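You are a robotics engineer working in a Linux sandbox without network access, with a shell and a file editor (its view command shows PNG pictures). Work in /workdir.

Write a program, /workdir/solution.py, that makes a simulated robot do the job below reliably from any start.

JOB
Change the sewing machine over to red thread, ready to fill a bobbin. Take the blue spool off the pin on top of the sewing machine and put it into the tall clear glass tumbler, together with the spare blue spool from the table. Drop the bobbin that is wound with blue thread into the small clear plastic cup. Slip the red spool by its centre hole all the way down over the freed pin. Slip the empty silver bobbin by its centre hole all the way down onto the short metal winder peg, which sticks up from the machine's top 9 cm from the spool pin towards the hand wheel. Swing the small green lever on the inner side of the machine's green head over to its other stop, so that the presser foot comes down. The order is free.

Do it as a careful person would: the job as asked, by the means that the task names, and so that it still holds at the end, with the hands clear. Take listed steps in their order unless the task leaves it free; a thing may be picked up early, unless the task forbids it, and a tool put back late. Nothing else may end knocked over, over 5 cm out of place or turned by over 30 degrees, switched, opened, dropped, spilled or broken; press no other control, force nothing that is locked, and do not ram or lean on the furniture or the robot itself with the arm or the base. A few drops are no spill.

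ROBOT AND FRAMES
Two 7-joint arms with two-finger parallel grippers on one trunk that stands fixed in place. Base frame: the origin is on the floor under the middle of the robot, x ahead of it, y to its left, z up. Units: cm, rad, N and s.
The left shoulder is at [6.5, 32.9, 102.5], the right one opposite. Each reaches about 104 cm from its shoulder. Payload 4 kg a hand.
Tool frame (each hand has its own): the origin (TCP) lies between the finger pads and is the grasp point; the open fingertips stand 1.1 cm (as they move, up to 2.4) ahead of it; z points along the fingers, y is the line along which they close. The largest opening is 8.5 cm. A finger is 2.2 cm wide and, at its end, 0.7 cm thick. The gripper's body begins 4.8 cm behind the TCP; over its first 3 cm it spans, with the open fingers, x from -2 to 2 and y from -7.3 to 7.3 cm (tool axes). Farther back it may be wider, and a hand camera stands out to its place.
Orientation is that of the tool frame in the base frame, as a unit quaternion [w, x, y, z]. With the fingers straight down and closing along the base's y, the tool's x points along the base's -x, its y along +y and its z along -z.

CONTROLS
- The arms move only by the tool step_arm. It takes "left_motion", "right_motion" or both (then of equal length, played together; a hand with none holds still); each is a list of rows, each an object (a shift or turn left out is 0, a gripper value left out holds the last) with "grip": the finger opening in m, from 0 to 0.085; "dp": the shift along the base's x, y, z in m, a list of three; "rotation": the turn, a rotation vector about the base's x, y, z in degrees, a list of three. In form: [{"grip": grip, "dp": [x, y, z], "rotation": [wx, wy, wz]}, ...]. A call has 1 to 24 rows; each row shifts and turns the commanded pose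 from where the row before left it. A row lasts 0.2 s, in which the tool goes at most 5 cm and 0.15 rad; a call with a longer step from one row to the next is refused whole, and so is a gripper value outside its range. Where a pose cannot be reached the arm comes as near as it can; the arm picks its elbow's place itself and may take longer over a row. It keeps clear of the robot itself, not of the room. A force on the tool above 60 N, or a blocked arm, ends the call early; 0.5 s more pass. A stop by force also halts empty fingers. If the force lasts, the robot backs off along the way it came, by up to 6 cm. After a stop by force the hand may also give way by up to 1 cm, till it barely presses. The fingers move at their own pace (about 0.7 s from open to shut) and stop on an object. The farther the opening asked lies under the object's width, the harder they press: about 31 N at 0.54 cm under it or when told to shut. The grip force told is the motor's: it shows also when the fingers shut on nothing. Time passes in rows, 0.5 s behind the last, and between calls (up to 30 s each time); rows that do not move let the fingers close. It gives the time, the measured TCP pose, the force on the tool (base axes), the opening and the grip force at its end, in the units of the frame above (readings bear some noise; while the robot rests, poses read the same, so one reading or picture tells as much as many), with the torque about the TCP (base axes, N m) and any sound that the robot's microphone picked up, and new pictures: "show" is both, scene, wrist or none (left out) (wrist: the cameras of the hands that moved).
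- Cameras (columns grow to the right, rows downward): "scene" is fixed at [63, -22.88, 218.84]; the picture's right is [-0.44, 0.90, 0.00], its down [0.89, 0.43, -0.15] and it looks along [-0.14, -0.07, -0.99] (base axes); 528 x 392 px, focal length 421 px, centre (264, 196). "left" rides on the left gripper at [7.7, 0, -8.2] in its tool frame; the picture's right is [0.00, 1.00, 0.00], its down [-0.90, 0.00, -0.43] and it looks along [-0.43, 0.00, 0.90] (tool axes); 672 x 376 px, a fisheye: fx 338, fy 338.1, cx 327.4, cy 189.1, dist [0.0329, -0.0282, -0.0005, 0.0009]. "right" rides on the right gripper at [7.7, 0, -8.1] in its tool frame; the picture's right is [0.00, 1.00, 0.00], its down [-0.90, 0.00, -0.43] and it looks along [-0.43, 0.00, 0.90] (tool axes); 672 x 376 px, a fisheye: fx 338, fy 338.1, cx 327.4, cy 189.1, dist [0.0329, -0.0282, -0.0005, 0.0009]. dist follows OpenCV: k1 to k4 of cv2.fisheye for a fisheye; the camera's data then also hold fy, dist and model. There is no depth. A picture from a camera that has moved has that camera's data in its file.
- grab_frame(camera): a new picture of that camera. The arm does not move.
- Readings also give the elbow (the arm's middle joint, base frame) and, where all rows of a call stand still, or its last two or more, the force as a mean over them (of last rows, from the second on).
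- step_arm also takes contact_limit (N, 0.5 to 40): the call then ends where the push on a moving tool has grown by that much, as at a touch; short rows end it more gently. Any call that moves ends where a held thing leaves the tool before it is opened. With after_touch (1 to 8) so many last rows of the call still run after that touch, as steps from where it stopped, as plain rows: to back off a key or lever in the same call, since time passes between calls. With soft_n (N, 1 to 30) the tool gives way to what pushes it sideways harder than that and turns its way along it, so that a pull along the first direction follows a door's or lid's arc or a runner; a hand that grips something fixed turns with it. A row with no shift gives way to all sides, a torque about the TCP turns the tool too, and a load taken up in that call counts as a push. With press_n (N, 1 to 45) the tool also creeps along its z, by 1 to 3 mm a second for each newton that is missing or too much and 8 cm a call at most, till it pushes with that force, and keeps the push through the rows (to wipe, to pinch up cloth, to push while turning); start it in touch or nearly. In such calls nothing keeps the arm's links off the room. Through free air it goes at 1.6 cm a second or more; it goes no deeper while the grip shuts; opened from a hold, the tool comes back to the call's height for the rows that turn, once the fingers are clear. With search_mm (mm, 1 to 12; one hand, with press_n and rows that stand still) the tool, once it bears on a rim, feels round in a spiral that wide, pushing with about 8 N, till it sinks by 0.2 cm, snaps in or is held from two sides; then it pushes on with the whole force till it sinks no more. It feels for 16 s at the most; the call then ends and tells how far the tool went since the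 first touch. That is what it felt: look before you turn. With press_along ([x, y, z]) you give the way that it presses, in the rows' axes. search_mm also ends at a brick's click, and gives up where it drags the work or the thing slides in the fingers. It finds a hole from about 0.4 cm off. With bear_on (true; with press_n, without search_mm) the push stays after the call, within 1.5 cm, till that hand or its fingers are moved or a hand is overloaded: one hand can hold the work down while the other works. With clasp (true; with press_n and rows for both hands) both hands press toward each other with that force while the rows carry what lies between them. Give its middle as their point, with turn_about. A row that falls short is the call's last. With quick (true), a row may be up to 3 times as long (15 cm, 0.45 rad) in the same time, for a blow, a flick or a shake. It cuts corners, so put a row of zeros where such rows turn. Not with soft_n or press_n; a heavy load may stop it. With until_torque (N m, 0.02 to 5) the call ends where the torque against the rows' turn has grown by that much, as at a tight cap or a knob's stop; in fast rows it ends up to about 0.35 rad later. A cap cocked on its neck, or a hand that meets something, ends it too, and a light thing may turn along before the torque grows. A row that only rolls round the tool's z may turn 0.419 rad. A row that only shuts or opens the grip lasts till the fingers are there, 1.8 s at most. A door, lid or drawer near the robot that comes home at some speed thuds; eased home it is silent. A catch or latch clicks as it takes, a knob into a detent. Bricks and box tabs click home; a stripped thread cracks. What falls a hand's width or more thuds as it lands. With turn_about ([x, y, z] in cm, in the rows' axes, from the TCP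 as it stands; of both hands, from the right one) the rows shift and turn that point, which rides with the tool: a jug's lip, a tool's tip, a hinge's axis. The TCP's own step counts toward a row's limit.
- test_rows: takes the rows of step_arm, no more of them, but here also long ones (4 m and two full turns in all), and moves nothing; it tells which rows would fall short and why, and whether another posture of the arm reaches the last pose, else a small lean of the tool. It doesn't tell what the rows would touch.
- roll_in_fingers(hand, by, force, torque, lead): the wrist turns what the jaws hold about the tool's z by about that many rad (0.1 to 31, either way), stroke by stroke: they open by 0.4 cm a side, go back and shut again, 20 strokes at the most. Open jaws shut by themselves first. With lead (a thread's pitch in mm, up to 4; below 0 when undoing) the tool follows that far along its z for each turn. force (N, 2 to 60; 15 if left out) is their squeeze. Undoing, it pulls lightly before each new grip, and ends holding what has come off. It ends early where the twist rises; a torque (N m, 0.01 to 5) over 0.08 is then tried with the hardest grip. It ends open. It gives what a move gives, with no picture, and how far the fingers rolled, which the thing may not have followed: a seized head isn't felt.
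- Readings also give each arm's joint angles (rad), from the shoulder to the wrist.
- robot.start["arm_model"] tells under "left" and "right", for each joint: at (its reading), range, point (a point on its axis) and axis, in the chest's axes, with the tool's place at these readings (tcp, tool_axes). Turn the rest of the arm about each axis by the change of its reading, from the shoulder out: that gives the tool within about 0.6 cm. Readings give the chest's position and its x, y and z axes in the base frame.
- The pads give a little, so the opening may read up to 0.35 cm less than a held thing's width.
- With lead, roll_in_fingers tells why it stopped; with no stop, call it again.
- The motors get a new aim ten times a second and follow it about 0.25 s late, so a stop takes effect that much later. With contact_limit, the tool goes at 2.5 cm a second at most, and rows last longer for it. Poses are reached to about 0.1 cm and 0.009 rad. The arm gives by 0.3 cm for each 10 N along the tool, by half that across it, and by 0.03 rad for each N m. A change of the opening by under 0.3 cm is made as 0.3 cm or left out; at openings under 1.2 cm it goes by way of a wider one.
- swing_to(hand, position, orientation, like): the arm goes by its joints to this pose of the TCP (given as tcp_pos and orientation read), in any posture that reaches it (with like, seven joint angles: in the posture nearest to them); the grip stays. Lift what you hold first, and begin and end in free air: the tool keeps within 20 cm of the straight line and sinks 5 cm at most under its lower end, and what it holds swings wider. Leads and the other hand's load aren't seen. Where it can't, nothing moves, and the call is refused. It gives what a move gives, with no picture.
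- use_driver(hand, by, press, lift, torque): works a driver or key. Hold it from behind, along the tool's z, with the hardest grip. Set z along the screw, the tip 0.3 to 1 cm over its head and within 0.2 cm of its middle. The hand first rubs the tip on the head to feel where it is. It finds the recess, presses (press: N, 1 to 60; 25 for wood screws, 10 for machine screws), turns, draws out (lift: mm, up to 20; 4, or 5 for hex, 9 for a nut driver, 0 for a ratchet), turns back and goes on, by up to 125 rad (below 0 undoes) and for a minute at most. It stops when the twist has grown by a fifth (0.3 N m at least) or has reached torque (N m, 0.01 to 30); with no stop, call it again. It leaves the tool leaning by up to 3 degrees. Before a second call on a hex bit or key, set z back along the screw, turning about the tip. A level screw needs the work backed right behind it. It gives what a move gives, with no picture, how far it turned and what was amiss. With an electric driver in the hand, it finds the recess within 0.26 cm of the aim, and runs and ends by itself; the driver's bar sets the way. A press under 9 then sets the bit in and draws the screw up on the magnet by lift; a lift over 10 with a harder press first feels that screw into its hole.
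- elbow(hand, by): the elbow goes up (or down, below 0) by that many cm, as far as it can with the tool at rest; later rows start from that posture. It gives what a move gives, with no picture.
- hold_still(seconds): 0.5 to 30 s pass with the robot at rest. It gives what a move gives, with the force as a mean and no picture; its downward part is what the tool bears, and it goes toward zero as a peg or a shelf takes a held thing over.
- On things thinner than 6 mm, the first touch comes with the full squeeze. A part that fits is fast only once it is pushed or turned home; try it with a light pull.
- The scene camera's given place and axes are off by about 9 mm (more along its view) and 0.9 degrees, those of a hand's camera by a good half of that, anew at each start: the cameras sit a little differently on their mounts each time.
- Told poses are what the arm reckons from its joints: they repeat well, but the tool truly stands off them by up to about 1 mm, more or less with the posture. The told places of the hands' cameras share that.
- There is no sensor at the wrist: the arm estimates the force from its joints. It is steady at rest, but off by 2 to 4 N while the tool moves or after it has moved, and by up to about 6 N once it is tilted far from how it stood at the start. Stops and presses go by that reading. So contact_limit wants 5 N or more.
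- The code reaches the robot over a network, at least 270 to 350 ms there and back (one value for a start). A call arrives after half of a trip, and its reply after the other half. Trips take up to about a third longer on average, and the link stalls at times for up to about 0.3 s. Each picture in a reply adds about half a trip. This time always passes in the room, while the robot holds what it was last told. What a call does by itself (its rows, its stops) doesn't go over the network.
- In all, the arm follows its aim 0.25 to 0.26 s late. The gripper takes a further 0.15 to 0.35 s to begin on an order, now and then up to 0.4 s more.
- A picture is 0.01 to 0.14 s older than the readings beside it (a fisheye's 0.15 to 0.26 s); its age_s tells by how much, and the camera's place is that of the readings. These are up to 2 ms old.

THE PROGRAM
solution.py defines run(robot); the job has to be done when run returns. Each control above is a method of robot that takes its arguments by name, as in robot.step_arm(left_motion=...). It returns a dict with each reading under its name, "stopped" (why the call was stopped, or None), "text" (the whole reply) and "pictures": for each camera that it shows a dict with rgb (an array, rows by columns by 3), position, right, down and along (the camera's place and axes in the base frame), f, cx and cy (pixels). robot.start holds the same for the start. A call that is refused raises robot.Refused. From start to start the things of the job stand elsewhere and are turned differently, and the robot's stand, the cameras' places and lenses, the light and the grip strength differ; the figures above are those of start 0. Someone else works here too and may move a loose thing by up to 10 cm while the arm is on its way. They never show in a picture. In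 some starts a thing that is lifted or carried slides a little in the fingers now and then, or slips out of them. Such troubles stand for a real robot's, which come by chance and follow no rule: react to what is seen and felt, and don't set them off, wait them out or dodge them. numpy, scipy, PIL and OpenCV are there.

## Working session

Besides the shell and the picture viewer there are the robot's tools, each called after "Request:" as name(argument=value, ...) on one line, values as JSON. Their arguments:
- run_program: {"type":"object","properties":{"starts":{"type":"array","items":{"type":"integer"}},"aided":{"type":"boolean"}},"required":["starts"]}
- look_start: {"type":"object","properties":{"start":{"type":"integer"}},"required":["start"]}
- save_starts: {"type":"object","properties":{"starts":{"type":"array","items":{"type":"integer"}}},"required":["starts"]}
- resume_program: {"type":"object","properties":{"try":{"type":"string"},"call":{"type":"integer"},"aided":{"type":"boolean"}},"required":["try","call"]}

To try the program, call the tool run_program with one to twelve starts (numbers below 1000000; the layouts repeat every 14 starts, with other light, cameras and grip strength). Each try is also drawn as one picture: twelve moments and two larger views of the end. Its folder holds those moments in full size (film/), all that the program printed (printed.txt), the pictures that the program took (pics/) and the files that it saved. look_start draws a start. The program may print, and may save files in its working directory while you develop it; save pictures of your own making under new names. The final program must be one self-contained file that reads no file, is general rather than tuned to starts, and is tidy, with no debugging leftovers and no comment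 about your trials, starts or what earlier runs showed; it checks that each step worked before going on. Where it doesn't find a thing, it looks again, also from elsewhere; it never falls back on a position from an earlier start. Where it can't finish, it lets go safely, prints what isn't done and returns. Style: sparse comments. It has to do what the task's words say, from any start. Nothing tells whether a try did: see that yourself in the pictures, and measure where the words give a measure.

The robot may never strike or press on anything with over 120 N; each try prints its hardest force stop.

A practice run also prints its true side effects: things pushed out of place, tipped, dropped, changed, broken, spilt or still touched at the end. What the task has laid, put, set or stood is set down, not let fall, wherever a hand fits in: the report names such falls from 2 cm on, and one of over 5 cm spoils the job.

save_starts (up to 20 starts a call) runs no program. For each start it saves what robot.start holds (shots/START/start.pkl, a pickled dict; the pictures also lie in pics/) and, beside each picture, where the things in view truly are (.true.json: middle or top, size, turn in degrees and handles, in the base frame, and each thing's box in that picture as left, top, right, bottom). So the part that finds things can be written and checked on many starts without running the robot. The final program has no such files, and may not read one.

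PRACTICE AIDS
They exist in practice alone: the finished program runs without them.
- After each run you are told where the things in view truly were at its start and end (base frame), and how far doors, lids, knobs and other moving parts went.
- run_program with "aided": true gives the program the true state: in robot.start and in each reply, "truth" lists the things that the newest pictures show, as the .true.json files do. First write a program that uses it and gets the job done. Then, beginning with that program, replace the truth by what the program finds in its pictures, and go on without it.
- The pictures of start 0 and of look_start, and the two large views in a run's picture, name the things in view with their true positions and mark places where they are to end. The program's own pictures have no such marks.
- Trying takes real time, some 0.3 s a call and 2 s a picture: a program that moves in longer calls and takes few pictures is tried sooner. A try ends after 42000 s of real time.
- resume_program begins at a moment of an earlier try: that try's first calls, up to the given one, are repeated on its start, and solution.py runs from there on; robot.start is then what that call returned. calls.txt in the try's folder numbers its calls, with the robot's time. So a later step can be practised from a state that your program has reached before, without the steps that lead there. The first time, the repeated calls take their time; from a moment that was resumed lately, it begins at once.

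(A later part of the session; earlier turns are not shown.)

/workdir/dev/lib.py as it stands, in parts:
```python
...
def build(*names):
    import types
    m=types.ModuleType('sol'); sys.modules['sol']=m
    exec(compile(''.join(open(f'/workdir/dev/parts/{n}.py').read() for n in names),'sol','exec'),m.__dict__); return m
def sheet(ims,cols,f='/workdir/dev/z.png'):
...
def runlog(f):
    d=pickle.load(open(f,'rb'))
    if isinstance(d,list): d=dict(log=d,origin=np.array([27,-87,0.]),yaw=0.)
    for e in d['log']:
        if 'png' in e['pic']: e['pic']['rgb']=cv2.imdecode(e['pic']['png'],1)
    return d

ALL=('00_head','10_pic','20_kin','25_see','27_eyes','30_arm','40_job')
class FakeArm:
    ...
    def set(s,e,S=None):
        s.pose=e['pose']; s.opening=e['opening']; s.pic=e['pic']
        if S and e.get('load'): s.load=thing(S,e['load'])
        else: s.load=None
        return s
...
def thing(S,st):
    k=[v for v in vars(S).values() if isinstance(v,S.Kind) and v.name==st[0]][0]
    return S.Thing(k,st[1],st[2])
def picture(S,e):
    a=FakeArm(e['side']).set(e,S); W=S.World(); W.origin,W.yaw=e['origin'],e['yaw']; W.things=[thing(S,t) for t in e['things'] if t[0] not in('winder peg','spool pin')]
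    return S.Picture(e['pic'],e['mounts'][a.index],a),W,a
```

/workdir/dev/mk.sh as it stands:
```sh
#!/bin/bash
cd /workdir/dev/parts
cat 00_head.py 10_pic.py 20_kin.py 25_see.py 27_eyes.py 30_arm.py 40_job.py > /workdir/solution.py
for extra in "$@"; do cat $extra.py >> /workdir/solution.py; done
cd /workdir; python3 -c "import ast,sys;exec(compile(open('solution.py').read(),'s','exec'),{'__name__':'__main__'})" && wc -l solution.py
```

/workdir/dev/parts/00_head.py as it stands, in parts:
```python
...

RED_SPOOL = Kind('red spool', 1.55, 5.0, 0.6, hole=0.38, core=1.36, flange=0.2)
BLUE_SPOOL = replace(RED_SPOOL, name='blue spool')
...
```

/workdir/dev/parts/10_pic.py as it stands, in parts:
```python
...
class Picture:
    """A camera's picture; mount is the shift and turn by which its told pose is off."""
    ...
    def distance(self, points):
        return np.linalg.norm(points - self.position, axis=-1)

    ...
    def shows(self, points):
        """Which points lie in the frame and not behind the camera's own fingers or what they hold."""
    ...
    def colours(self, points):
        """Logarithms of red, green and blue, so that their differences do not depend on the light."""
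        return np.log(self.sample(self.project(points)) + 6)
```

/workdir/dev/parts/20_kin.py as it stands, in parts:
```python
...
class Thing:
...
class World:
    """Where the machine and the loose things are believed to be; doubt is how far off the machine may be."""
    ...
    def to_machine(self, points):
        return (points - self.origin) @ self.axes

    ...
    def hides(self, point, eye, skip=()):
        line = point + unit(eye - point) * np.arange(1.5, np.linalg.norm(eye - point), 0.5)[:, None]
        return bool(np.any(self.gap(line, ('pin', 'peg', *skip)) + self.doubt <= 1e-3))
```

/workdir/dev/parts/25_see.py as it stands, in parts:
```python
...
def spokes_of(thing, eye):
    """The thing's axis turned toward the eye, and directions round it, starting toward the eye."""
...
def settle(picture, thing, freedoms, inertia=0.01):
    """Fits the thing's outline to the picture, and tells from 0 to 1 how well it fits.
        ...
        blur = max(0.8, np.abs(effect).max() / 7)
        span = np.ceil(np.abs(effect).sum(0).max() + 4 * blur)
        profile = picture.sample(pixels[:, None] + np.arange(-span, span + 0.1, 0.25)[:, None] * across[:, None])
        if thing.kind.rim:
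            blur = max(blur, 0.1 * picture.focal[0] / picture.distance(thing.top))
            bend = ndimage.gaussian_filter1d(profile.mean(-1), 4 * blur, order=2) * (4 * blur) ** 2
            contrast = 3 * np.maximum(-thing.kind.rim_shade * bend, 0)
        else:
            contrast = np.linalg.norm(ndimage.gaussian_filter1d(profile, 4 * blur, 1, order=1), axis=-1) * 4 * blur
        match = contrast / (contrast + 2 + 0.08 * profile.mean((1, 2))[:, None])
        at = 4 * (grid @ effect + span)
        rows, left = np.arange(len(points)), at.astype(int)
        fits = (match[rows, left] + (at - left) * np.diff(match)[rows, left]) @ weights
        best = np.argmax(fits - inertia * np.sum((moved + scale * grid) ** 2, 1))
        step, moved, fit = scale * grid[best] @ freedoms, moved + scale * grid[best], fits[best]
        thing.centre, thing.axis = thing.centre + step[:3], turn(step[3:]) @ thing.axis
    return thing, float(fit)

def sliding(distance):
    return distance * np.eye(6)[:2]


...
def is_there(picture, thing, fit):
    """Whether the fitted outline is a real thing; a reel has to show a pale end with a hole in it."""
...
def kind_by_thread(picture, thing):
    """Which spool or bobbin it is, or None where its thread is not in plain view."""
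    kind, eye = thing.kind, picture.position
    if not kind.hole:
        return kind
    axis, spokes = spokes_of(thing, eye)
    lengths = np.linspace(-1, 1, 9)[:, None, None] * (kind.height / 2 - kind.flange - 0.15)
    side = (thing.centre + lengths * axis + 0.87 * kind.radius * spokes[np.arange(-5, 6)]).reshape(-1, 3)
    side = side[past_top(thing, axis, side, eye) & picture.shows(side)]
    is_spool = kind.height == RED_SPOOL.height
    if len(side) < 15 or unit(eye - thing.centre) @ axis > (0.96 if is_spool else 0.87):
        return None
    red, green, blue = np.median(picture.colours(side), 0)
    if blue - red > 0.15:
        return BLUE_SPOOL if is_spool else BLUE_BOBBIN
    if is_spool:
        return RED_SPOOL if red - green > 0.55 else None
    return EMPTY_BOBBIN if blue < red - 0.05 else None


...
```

```bash
cd /workdir/dev; cat > b4.py <<'E'
from lib import *
S=build(*ALL)
d=runlog('../runs/013_start1/log.pkl'); L=d['log']
arm=FakeArm('right'); W=S.World(); W.origin,W.yaw=d['origin'],d['yaw']
K={'tumbler':S.TUMBLER,'dosing cup':S.CUP,'thread spool':S.RED_SPOOL,'bobbin':S.BLUE_BOBBIN,'bobbin winder':S.WINDER}
for k in [0,1,2,3,4,5,6,13,14]:
    arm.set(L[k]); p=S.Picture(L[k]['pic'],np.array([ 0.1,-0.1,-1.32,0.35,0.35,0.48])*S.MOUNT_SPREAD,arm)
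    for t in L[k]['truth']:
        if t['name'] not in K: continue
        kind=K[t['name']]; c=np.array(t.get('centre',t.get('top')))
        if 'top' in t: c[2]-=kind.height/2
        th,fit=S.settle(p,S.Thing(kind,c),S.sliding(0.5))
        axis,spokes=S.spokes_of(th,p.position); near=th.top
        face=np.median(p.colours(near+0.68*kind.radius*spokes),0); hole=np.percentile(p.colours(near+0.5*kind.hole*spokes),30,axis=0)
        kd=S.kind_by_thread(p,th)
        print(k,t['name'],W.to_machine(c),'d',p.distance(c).round(),'fit',round(fit,2),th.centre-c,'shown',p.shows(near+kind.radius*spokes).mean().round(2),'face',face-face[0],face-hole,S.is_there(p,th,fit),kd and kd.name,'hid',W.hides(th.top,p.position))
E
python3 b4.py
```

```text
0 thread spool [  0.    0.  111.5] d 28.0 fit 0.65 [ 0.03 -0.08  0.  ] shown 1.0 face [ 0.   -0.07 -0.21] [1.56 1.52 1.44] True blue spool hid False
0 tumbler [12.8  35.43 84.6 ] d 65.0 fit 0.44 [-0.08  0.    0.  ] shown 1.0 face [ 0.   -0.17 -0.37] [0.04 0.07 0.08] True tumbler hid False
0 thread spool [25.31 27.86 82.5 ] d 69.0 fit 0.72 [-0.05  0.17  0.  ] shown 1.0 face [ 0.   -0.06 -0.17] [0.49 0.5  0.54] True blue spool hid False
0 bobbin [33.02 21.99 80.6 ] d 73.0 fit 0.59 [0.05 0.05 0.  ] shown 1.0 face [ 0.   -0.09 -0.23] [0.32 0.29 0.3 ] True empty bobbin hid False
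0 dosing cup [35.21 29.7  82.6 ] d 75.0 fit 0.57 [0.   0.12 0.  ] shown 1.0 face [ 0.   -0.07 -0.17] [0.02 0.02 0.05] True cup hid False
0 thread spool [-1.48 35.14 82.5 ] d 63.0 fit 0.0 [0. 0. 0.] shown 0.44 face [ 0.   -0.03 -0.1 ] [0.58 0.59 0.61] False None hid False
0 bobbin [ 5.37 32.24 80.6 ] d 65.0 fit 0.74 [-0.08  0.12  0.  ] shown 1.0 face [ 0.   -0.02 -0.05] [0.48 0.49 0.49] True None hid False
0 bobbin winder [ -8.49   1.98 109.2 ] d 28.0 fit 0.68 [-0.05 -0.09  0.  ] shown 1.0 face [ 0.   -0.06 -0.19] [-0.31 -0.31 -0.35] True winder peg hid False
0 thread spool [ -6.01 -24.68 130.5 ] d 31.0 fit 0.0 [0. 0. 0.] shown 0.0 face [0. 0. 0.] [0. 0. 0.] False None hid True
0 thread spool [ -1.77 -24.68 130.5 ] d 32.0 fit 0.0 [0. 0. 0.] shown 0.0 face [ 0.    0.02 -0.13] [0. 0. 0.] False None hid True
1 thread spool [  0.    0.  111.5] d 21.0 fit 0.68 [-0.02 -0.14  0.  ] shown 1.0 face [ 0.   -0.08 -0.22] [1.7  1.46 1.29] True blue spool hid False
1 tumbler [12.8  35.43 84.6 ] d 58.0 fit 0.0 [0. 0. 0.] shown 0.0 face [ 0.   -0.05 -0.17] [0.17 0.19 0.19] False tumbler hid False
1 thread spool [25.31 27.86 82.5 ] d 62.0 fit 0.73 [-0.05  0.12  0.  ] shown 1.0 face [ 0.   -0.07 -0.2 ] [0.59 0.62 0.68] True blue spool hid False
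1 bobbin [33.02 21.99 80.6 ] d 66.0 fit 0.64 [0. 0. 0.] shown 1.0 face [ 0.   -0.07 -0.2 ] [0.43 0.41 0.42] True empty bobbin hid False
1 dosing cup [35.21 29.7  82.6 ] d 68.0 fit 0.61 [0.   0.05 0.  ] shown 1.0 face [ 0.   -0.08 -0.2 ] [0.02 0.01 0.02] True cup hid False
1 thread spool [-1.48 35.14 82.5 ] d 56.0 fit 0.0 [0. 0. 0.] shown 0.0 face [ 0.   -0.05 -0.19] [ 0.03 -0.01 -0.  ] False None hid False
1 bobbin [ 5.37 32.24 80.6 ] d 58.0 fit 0.0 [0. 0. 0.] shown 0.0 face [ 0.   -0.06 -0.17] [ 0.02 -0.01  0.01] False None hid False
1 bobbin winder [ -8.49   1.98 109.2 ] d 22.0 fit 0.3 [-0.32  0.4   0.  ] shown 1.0 face [ 0.   -0.03 -0.16] [ 0. -0. -0.] False winder peg hid False
2 thread spool [  0.    0.  111.5] d 22.0 fit 0.61 [ 0.06 -0.08  0.  ] shown 1.0 face [ 0.   -0.08 -0.22] [2.08 1.99 1.76] True blue spool hid False
2 tumbler [12.8  35.43 84.6 ] d 61.0 fit 0.59 [-0.08  0.    0.  ] shown 1.0 face [ 0.   -0.22 -0.46] [-0.01 -0.05 -0.04] True tumbler hid False
2 thread spool [25.31 27.86 82.5 ] d 66.0 fit 0.71 [-0.08  0.12  0.  ] shown 1.0 face [ 0.   -0.07 -0.2 ] [0.45 0.46 0.51] True blue spool hid False
2 bobbin [33.02 21.99 80.6 ] d 70.0 fit 0.49 [-0.12  0.12  0.  ] shown 1.0 face [ 0.   -0.07 -0.2 ] [0.34 0.29 0.31] False None hid False
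2 dosing cup [35.21 29.7  82.6 ] d 72.0 fit 0.55 [-0.08  0.05  0.  ] shown 1.0 face [ 0.   -0.08 -0.2 ] [0.01 0.01 0.  ] True cup hid False
2 thread spool [-1.48 35.14 82.5 ] d 58.0 fit 0.73 [-0.17  0.12  0.  ] shown 1.0 face [ 0.   -0.05 -0.17] [0.68 0.7  0.74] True red spool hid False
2 bobbin [ 5.37 32.24 80.6 ] d 60.0 fit 0.71 [-0.12  0.12  0.  ] shown 1.0 face [ 0.   -0.08 -0.16] [0.44 0.45 0.47] True empty bobbin hid False
2 bobbin winder [ -8.49   1.98 109.2 ] d 20.0 fit 0.62 [-0.02 -0.08  0.  ] shown 1.0 face [ 0.   -0.07 -0.21] [0.13 0.11 0.11] True winder peg hid False
3 thread spool [  0.    0.  111.5] d 27.0 fit 0.64 [ 0.03 -0.06  0.  ] shown 1.0 face [ 0.   -0.08 -0.22] [1.51 1.51 1.5 ] True blue spool hid False
3 tumbler [12.8  35.43 84.6 ] d 63.0 fit 0.54 [-0.17  0.05  0.  ] shown 1.0 face [ 0.   -0.21 -0.44] [-0.1  -0.12 -0.11] True tumbler hid False
3 thread spool [25.31 27.86 82.5 ] d 69.0 fit 0.71 [-0.12  0.17  0.  ] shown 1.0 face [ 0.   -0.07 -0.2 ] [0.39 0.41 0.44] True blue spool hid False
3 bobbin [33.02 21.99 80.6 ] d 74.0 fit 0.59 [-0.08  0.05  0.  ] shown 1.0 face [ 0.   -0.08 -0.2 ] [0.21 0.19 0.19] False empty bobbin hid False
3 dosing cup [35.21 29.7  82.6 ] d 76.0 fit 0.54 [-0.12  0.12  0.  ] shown 1.0 face [ 0.   -0.07 -0.19] [0.01 0.01 0.01] True cup hid False
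3 thread spool [-1.48 35.14 82.5 ] d 59.0 fit 0.0 [0. 0. 0.] shown 0.0 face [ 0.   -0.06 -0.17] [0.56 0.58 0.62] False None hid False
3 bobbin [ 5.37 32.24 80.6 ] d 62.0 fit 0.69 [-0.17  0.12  0.  ] shown 1.0 face [ 0.   -0.07 -0.15] [0.49 0.5  0.53] True empty bobbin hid False
3 bobbin winder [ -8.49   1.98 109.2 ] d 24.0 fit 0.6 [ 0.11 -0.03  0.  ] shown 1.0 face [ 0.   -0.05 -0.18] [-0.19 -0.15 -0.13] True winder peg hid False
4 thread spool [  0.    0.  111.5] d 27.0 fit 0.0 [0. 0. 0.] shown 0.0 face [ 0.   -0.09 -0.21] [ 0. -0.  0.] False None hid False
4 tumbler [12.8  35.43 84.6 ] d 40.0 fit 0.0 [0. 0. 0.] shown 0.31 face [ 0.   -0.27 -0.56] [-0.08 -0.01 -0.01] False tumbler hid False
4 thread spool [25.31 27.86 82.5 ] d 49.0 fit 0.0 [0. 0. 0.] shown 0.0 face [ 0.   -0.33 -0.65] [0.01 0.01 0.  ] False None hid False
4 bobbin [33.02 21.99 80.6 ] d 56.0 fit 0.0 [0. 0. 0.] shown 0.0 face [ 0.   -0.34 -0.66] [0. 0. 0.] False None hid False
4 dosing cup [35.21 29.7  82.6 ] d 57.0 fit 0.0 [0. 0. 0.] shown 0.0 face [ 0.   -0.33 -0.66] [ 0.   -0.01 -0.01] False cup hid False
4 thread spool [-1.48 35.14 82.5 ] d 35.0 fit 0.74 [-0.05  0.    0.  ] shown 1.0 face [ 0.   -0.06 -0.17] [1.25 1.38 1.48] True red spool hid False
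4 bobbin [ 5.37 32.24 80.6 ] d 39.0 fit 0.68 [-0.05  0.    0.  ] shown 1.0 face [ 0.   -0.07 -0.17] [1.03 1.07 1.12] True None hid False
4 bobbin winder [ -8.49   1.98 109.2 ] d 23.0 fit 0.0 [0. 0. 0.] shown 0.0 face [ 0.   -0.1  -0.23] [ 0. -0.  0.] False winder peg hid False
5 thread spool [  0.    0.  111.5] d 25.0 fit 0.0 [0. 0. 0.] shown 0.0 face [0.   0.   0.15] [0. 0. 0.] False None hid False
5 tumbler [12.8  35.43 84.6 ] d 33.0 fit 0.71 [-0.02 -0.07  0.  ] shown 1.0 face [ 0.   -0.21 -0.45] [-0.22 -0.2  -0.21] True tumbler hid False
5 thread spool [25.31 27.86 82.5 ] d 37.0 fit 0.76 [-0.04 -0.02  0.  ] shown 1.0 face [ 0.   -0.06 -0.2 ] [1.17 1.22 1.24] True blue spool hid False
5 bobbin [33.02 21.99 80.6 ] d 43.0 fit 0.64 [-0.08 -0.08  0.  ] shown 1.0 face [ 0.   -0.05 -0.19] [0.84 0.86 0.92] True blue bobbin hid False
5 dosing cup [35.21 29.7  82.6 ] d 43.0 fit 0.0 [0. 0. 0.] shown 0.33 face [ 0.   -0.07 -0.18] [0.01 0.01 0.02] False cup hid False
5 thread spool [-1.48 35.14 82.5 ] d 35.0 fit 0.0 [0. 0. 0.] shown 0.0 face [ 0.   -0.08 -0.2 ] [0.14 0.17 0.19] False None hid False
5 bobbin [ 5.37 32.24 80.6 ] d 35.0 fit 0.73 [-0.02 -0.02  0.  ] shown 1.0 face [ 0.   -0.01 -0.01] [0.76 0.81 0.85] True None hid False
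5 bobbin winder [ -8.49   1.98 109.2 ] d 27.0 fit 0.0 [0. 0. 0.] shown 0.0 face [ 0.   -0.1  -0.23] [-0.06 -0.06 -0.06] False winder peg hid True
6 thread spool [  0.    0.  111.5] d 36.0 fit 0.0 [0. 0. 0.] shown 0.0 face [ 0.   -0.15  0.  ] [0. 0. 0.] False None hid False
6 tumbler [12.8  35.43 84.6 ] d 33.0 fit 0.0 [0. 0. 0.] shown 0.06 face [ 0.   -0.19 -0.35] [-0.06 -0.08 -0.12] False tumbler hid False
6 thread spool [25.31 27.86 82.5 ] d 32.0 fit 0.82 [-0.05 -0.08  0.  ] shown 1.0 face [ 0.   -0.07 -0.2 ] [1.68 1.74 1.84] True None hid False
6 bobbin [33.02 21.99 80.6 ] d 36.0 fit 0.72 [-0.03 -0.08  0.  ] shown 1.0 face [ 0.   -0.04 -0.15] [0.97 1.09 1.17] True None hid False
6 dosing cup [35.21 29.7  82.6 ] d 34.0 fit 0.72 [-0.02 -0.09  0.  ] shown 1.0 face [ 0.   -0.08 -0.19] [-0.13 -0.13 -0.14] True cup hid False
6 thread spool [-1.48 35.14 82.5 ] d 42.0 fit 0.0 [0. 0. 0.] shown 0.0 face [ 0.   -0.19 -0.35] [-0.04 -0.01  0.  ] False None hid False
6 bobbin [ 5.37 32.24 80.6 ] d 39.0 fit 0.0 [0. 0. 0.] shown 0.0 face [ 0.   -0.25 -0.46] [0.13 0.23 0.39] False None hid False
6 bobbin winder [ -8.49   1.98 109.2 ] d 42.0 fit 0.0 [0. 0. 0.] shown 0.0 face [ 0.   -0.03 -0.15] [-0.04 -0.04 -0.05] False winder peg hid True
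13 thread spool [  0.    0.  111.5] d 33.0 fit 0.0 [0. 0. 0.] shown 0.0 face [ 0.   -0.08 -0.2 ] [0.01 0.01 0.01] False None hid False
13 tumbler [12.8  35.43 84.6 ] d 30.0 fit 0.69 [-0.09 -0.11  0.  ] shown 0.83 face [ 0.   -0.29 -0.59] [0.09 0.13 0.15] True tumbler hid False
13 thread spool [25.31 27.86 82.5 ] d 41.0 fit 0.73 [0. 0. 0.] shown 1.0 face [ 0.   -0.06 -0.2 ] [0.74 0.78 0.81] True blue spool hid False
13 bobbin [33.02 21.99 80.6 ] d 49.0 fit 0.6 [-0.12 -0.12  0.  ] shown 1.0 face [ 0.   -0.07 -0.2 ] [0.49 0.46 0.49] True blue bobbin hid False
13 dosing cup [35.21 29.7  82.6 ] d 49.0 fit 0.0 [0. 0. 0.] shown 0.0 face [ 0.   -0.02 -0.11] [0. 0. 0.] False cup hid False
13 thread spool [-1.48 35.14 82.5 ] d 25.0 fit 0.75 [-0.05  0.    0.  ] shown 1.0 face [ 0.   -0.06 -0.18] [1.79 2.33 2.5 ] True None hid False
13 bobbin [ 5.37 32.24 80.6 ] d 29.0 fit 0.66 [-0.02  0.02  0.  ] shown 1.0 face [ 0.   -0.07 -0.18] [1.14 1.29 1.41] True None hid False
13 bobbin winder [ -8.49   1.98 109.2 ] d 30.0 fit 0.0 [0. 0. 0.] shown 0.0 face [0.   0.13 0.  ] [0. 0. 0.] False winder peg hid True
14 thread spool [  0.    0.  111.5] d 37.0 fit 0.0 [0. 0. 0.] shown 0.0 face [ 0.   -0.11 -0.24] [0. 0. 0.] False None hid False
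14 tumbler [12.8  35.43 84.6 ] d 22.0 fit 0.81 [-0.08 -0.14  0.  ] shown 0.56 face [ 0.   -0.31 -0.62] [0.14 0.18 0.2 ] True tumbler hid False
14 thread spool [25.31 27.86 82.5 ] d 34.0 fit 0.72 [ 0.03 -0.04  0.  ] shown 1.0 face [ 0.   -0.07 -0.2 ] [0.71 0.74 0.77] True blue spool hid False
14 bobbin [33.02 21.99 80.6 ] d 42.0 fit 0.57 [-0.17 -0.17  0.  ] shown 1.0 face [ 0.   -0.08 -0.17] [0.51 0.52 0.54] True blue bobbin hid False
14 dosing cup [35.21 29.7  82.6 ] d 42.0 fit 0.0 [0. 0. 0.] shown 0.0 face [ 0.   -0.03 -0.12] [-0.01 -0.01 -0.01] False cup hid False
14 thread spool [-1.48 35.14 82.5 ] d 18.0 fit 0.79 [ 0.   -0.05  0.  ] shown 1.0 face [ 0.   -0.08 -0.21] [2.14 2.44 2.54] True None hid False
14 bobbin [ 5.37 32.24 80.6 ] d 21.0 fit 0.67 [0.05 0.   0.  ] shown 1.0 face [ 0.   -0.06 -0.18] [1.22 1.54 1.83] True None hid False
14 bobbin winder [ -8.49   1.98 109.2 ] d 34.0 fit 0.0 [0. 0. 0.] shown 0.0 face [0. 0. 0.] [0. 0. 0.] False winder peg hid True
```

```bash
cd /workdir/dev; cat > ed.py <<'E'
def sub(f,a,b):
    f='/workdir/dev/parts/'+f+'.py'
    s=open(f).read(); assert s.count(a)==1,(f,a,s.count(a)); open(f,'w').write(s.replace(a,b))
def between(f,a,b,new):
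    f='/workdir/dev/parts/'+f+'.py'
    s=open(f).read(); assert s.count(a)==1,(f,a,s.count(a)); i=s.index(a); j=s.index(b,i) if b else len(s); open(f,'w').write(s[:i]+new+s[j:])
E
python3 - <<'E'
from ed import *
sub('00_head',"1.55, 5.0, 0.6,","1.55, 5.0, 0.5,")
sub('25_see',"""            contrast = np.linalg.norm(ndimage.gaussian_filter1d(profile, 4 * blur, 1, order=1), axis=-1) * 4 * blur
""","""            slope = ndimage.gaussian_filter1d(profile, 4 * blur, 1, order=1) * 4 * blur
            contrast = np.linalg.norm(2 * slope - slope.mean(-1, keepdims=True), axis=-1)
""")
sub('25_see',"    if len(side) < 15 or unit","    if len(side) < 15 or picture.distance(thing.centre) > 47 or unit")
E
python3 b4.py | grep -v 'fit 0.0 ' | grep -E 'winder|111.5'; ./mk.sh 90_dev
```

```text
0 thread spool [  0.    0.  111.5] d 28.0 fit 0.68 [ 0.03 -0.08  0.  ] shown 1.0 face [ 0.   -0.07 -0.21] [1.56 1.52 1.44] True blue spool hid False
0 bobbin winder [ -8.49   1.98 109.2 ] d 28.0 fit 0.69 [-0.05 -0.09  0.  ] shown 1.0 face [ 0.   -0.06 -0.19] [-0.31 -0.31 -0.35] True winder peg hid False
1 thread spool [  0.    0.  111.5] d 21.0 fit 0.7 [-0.02 -0.14  0.  ] shown 1.0 face [ 0.   -0.08 -0.22] [1.7  1.46 1.29] True blue spool hid False
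1 bobbin winder [ -8.49   1.98 109.2 ] d 22.0 fit 0.34 [-0.05 -0.09  0.  ] shown 1.0 face [ 0.   -0.02 -0.14] [0.14 0.2  0.22] False winder peg hid False
2 thread spool [  0.    0.  111.5] d 22.0 fit 0.64 [ 0.06 -0.08  0.  ] shown 1.0 face [ 0.   -0.08 -0.22] [2.08 1.99 1.76] True blue spool hid False
2 bobbin winder [ -8.49   1.98 109.2 ] d 20.0 fit 0.63 [-0.02 -0.08  0.  ] shown 1.0 face [ 0.   -0.07 -0.21] [0.13 0.11 0.11] True winder peg hid False
3 thread spool [  0.    0.  111.5] d 27.0 fit 0.66 [ 0.03 -0.06  0.  ] shown 1.0 face [ 0.   -0.08 -0.22] [1.51 1.51 1.5 ] True blue spool hid False
3 bobbin winder [ -8.49   1.98 109.2 ] d 24.0 fit 0.6 [ 0.11 -0.03  0.  ] shown 1.0 face [ 0.   -0.05 -0.18] [-0.19 -0.15 -0.13] True winder peg hid False
1709 solution.py
```

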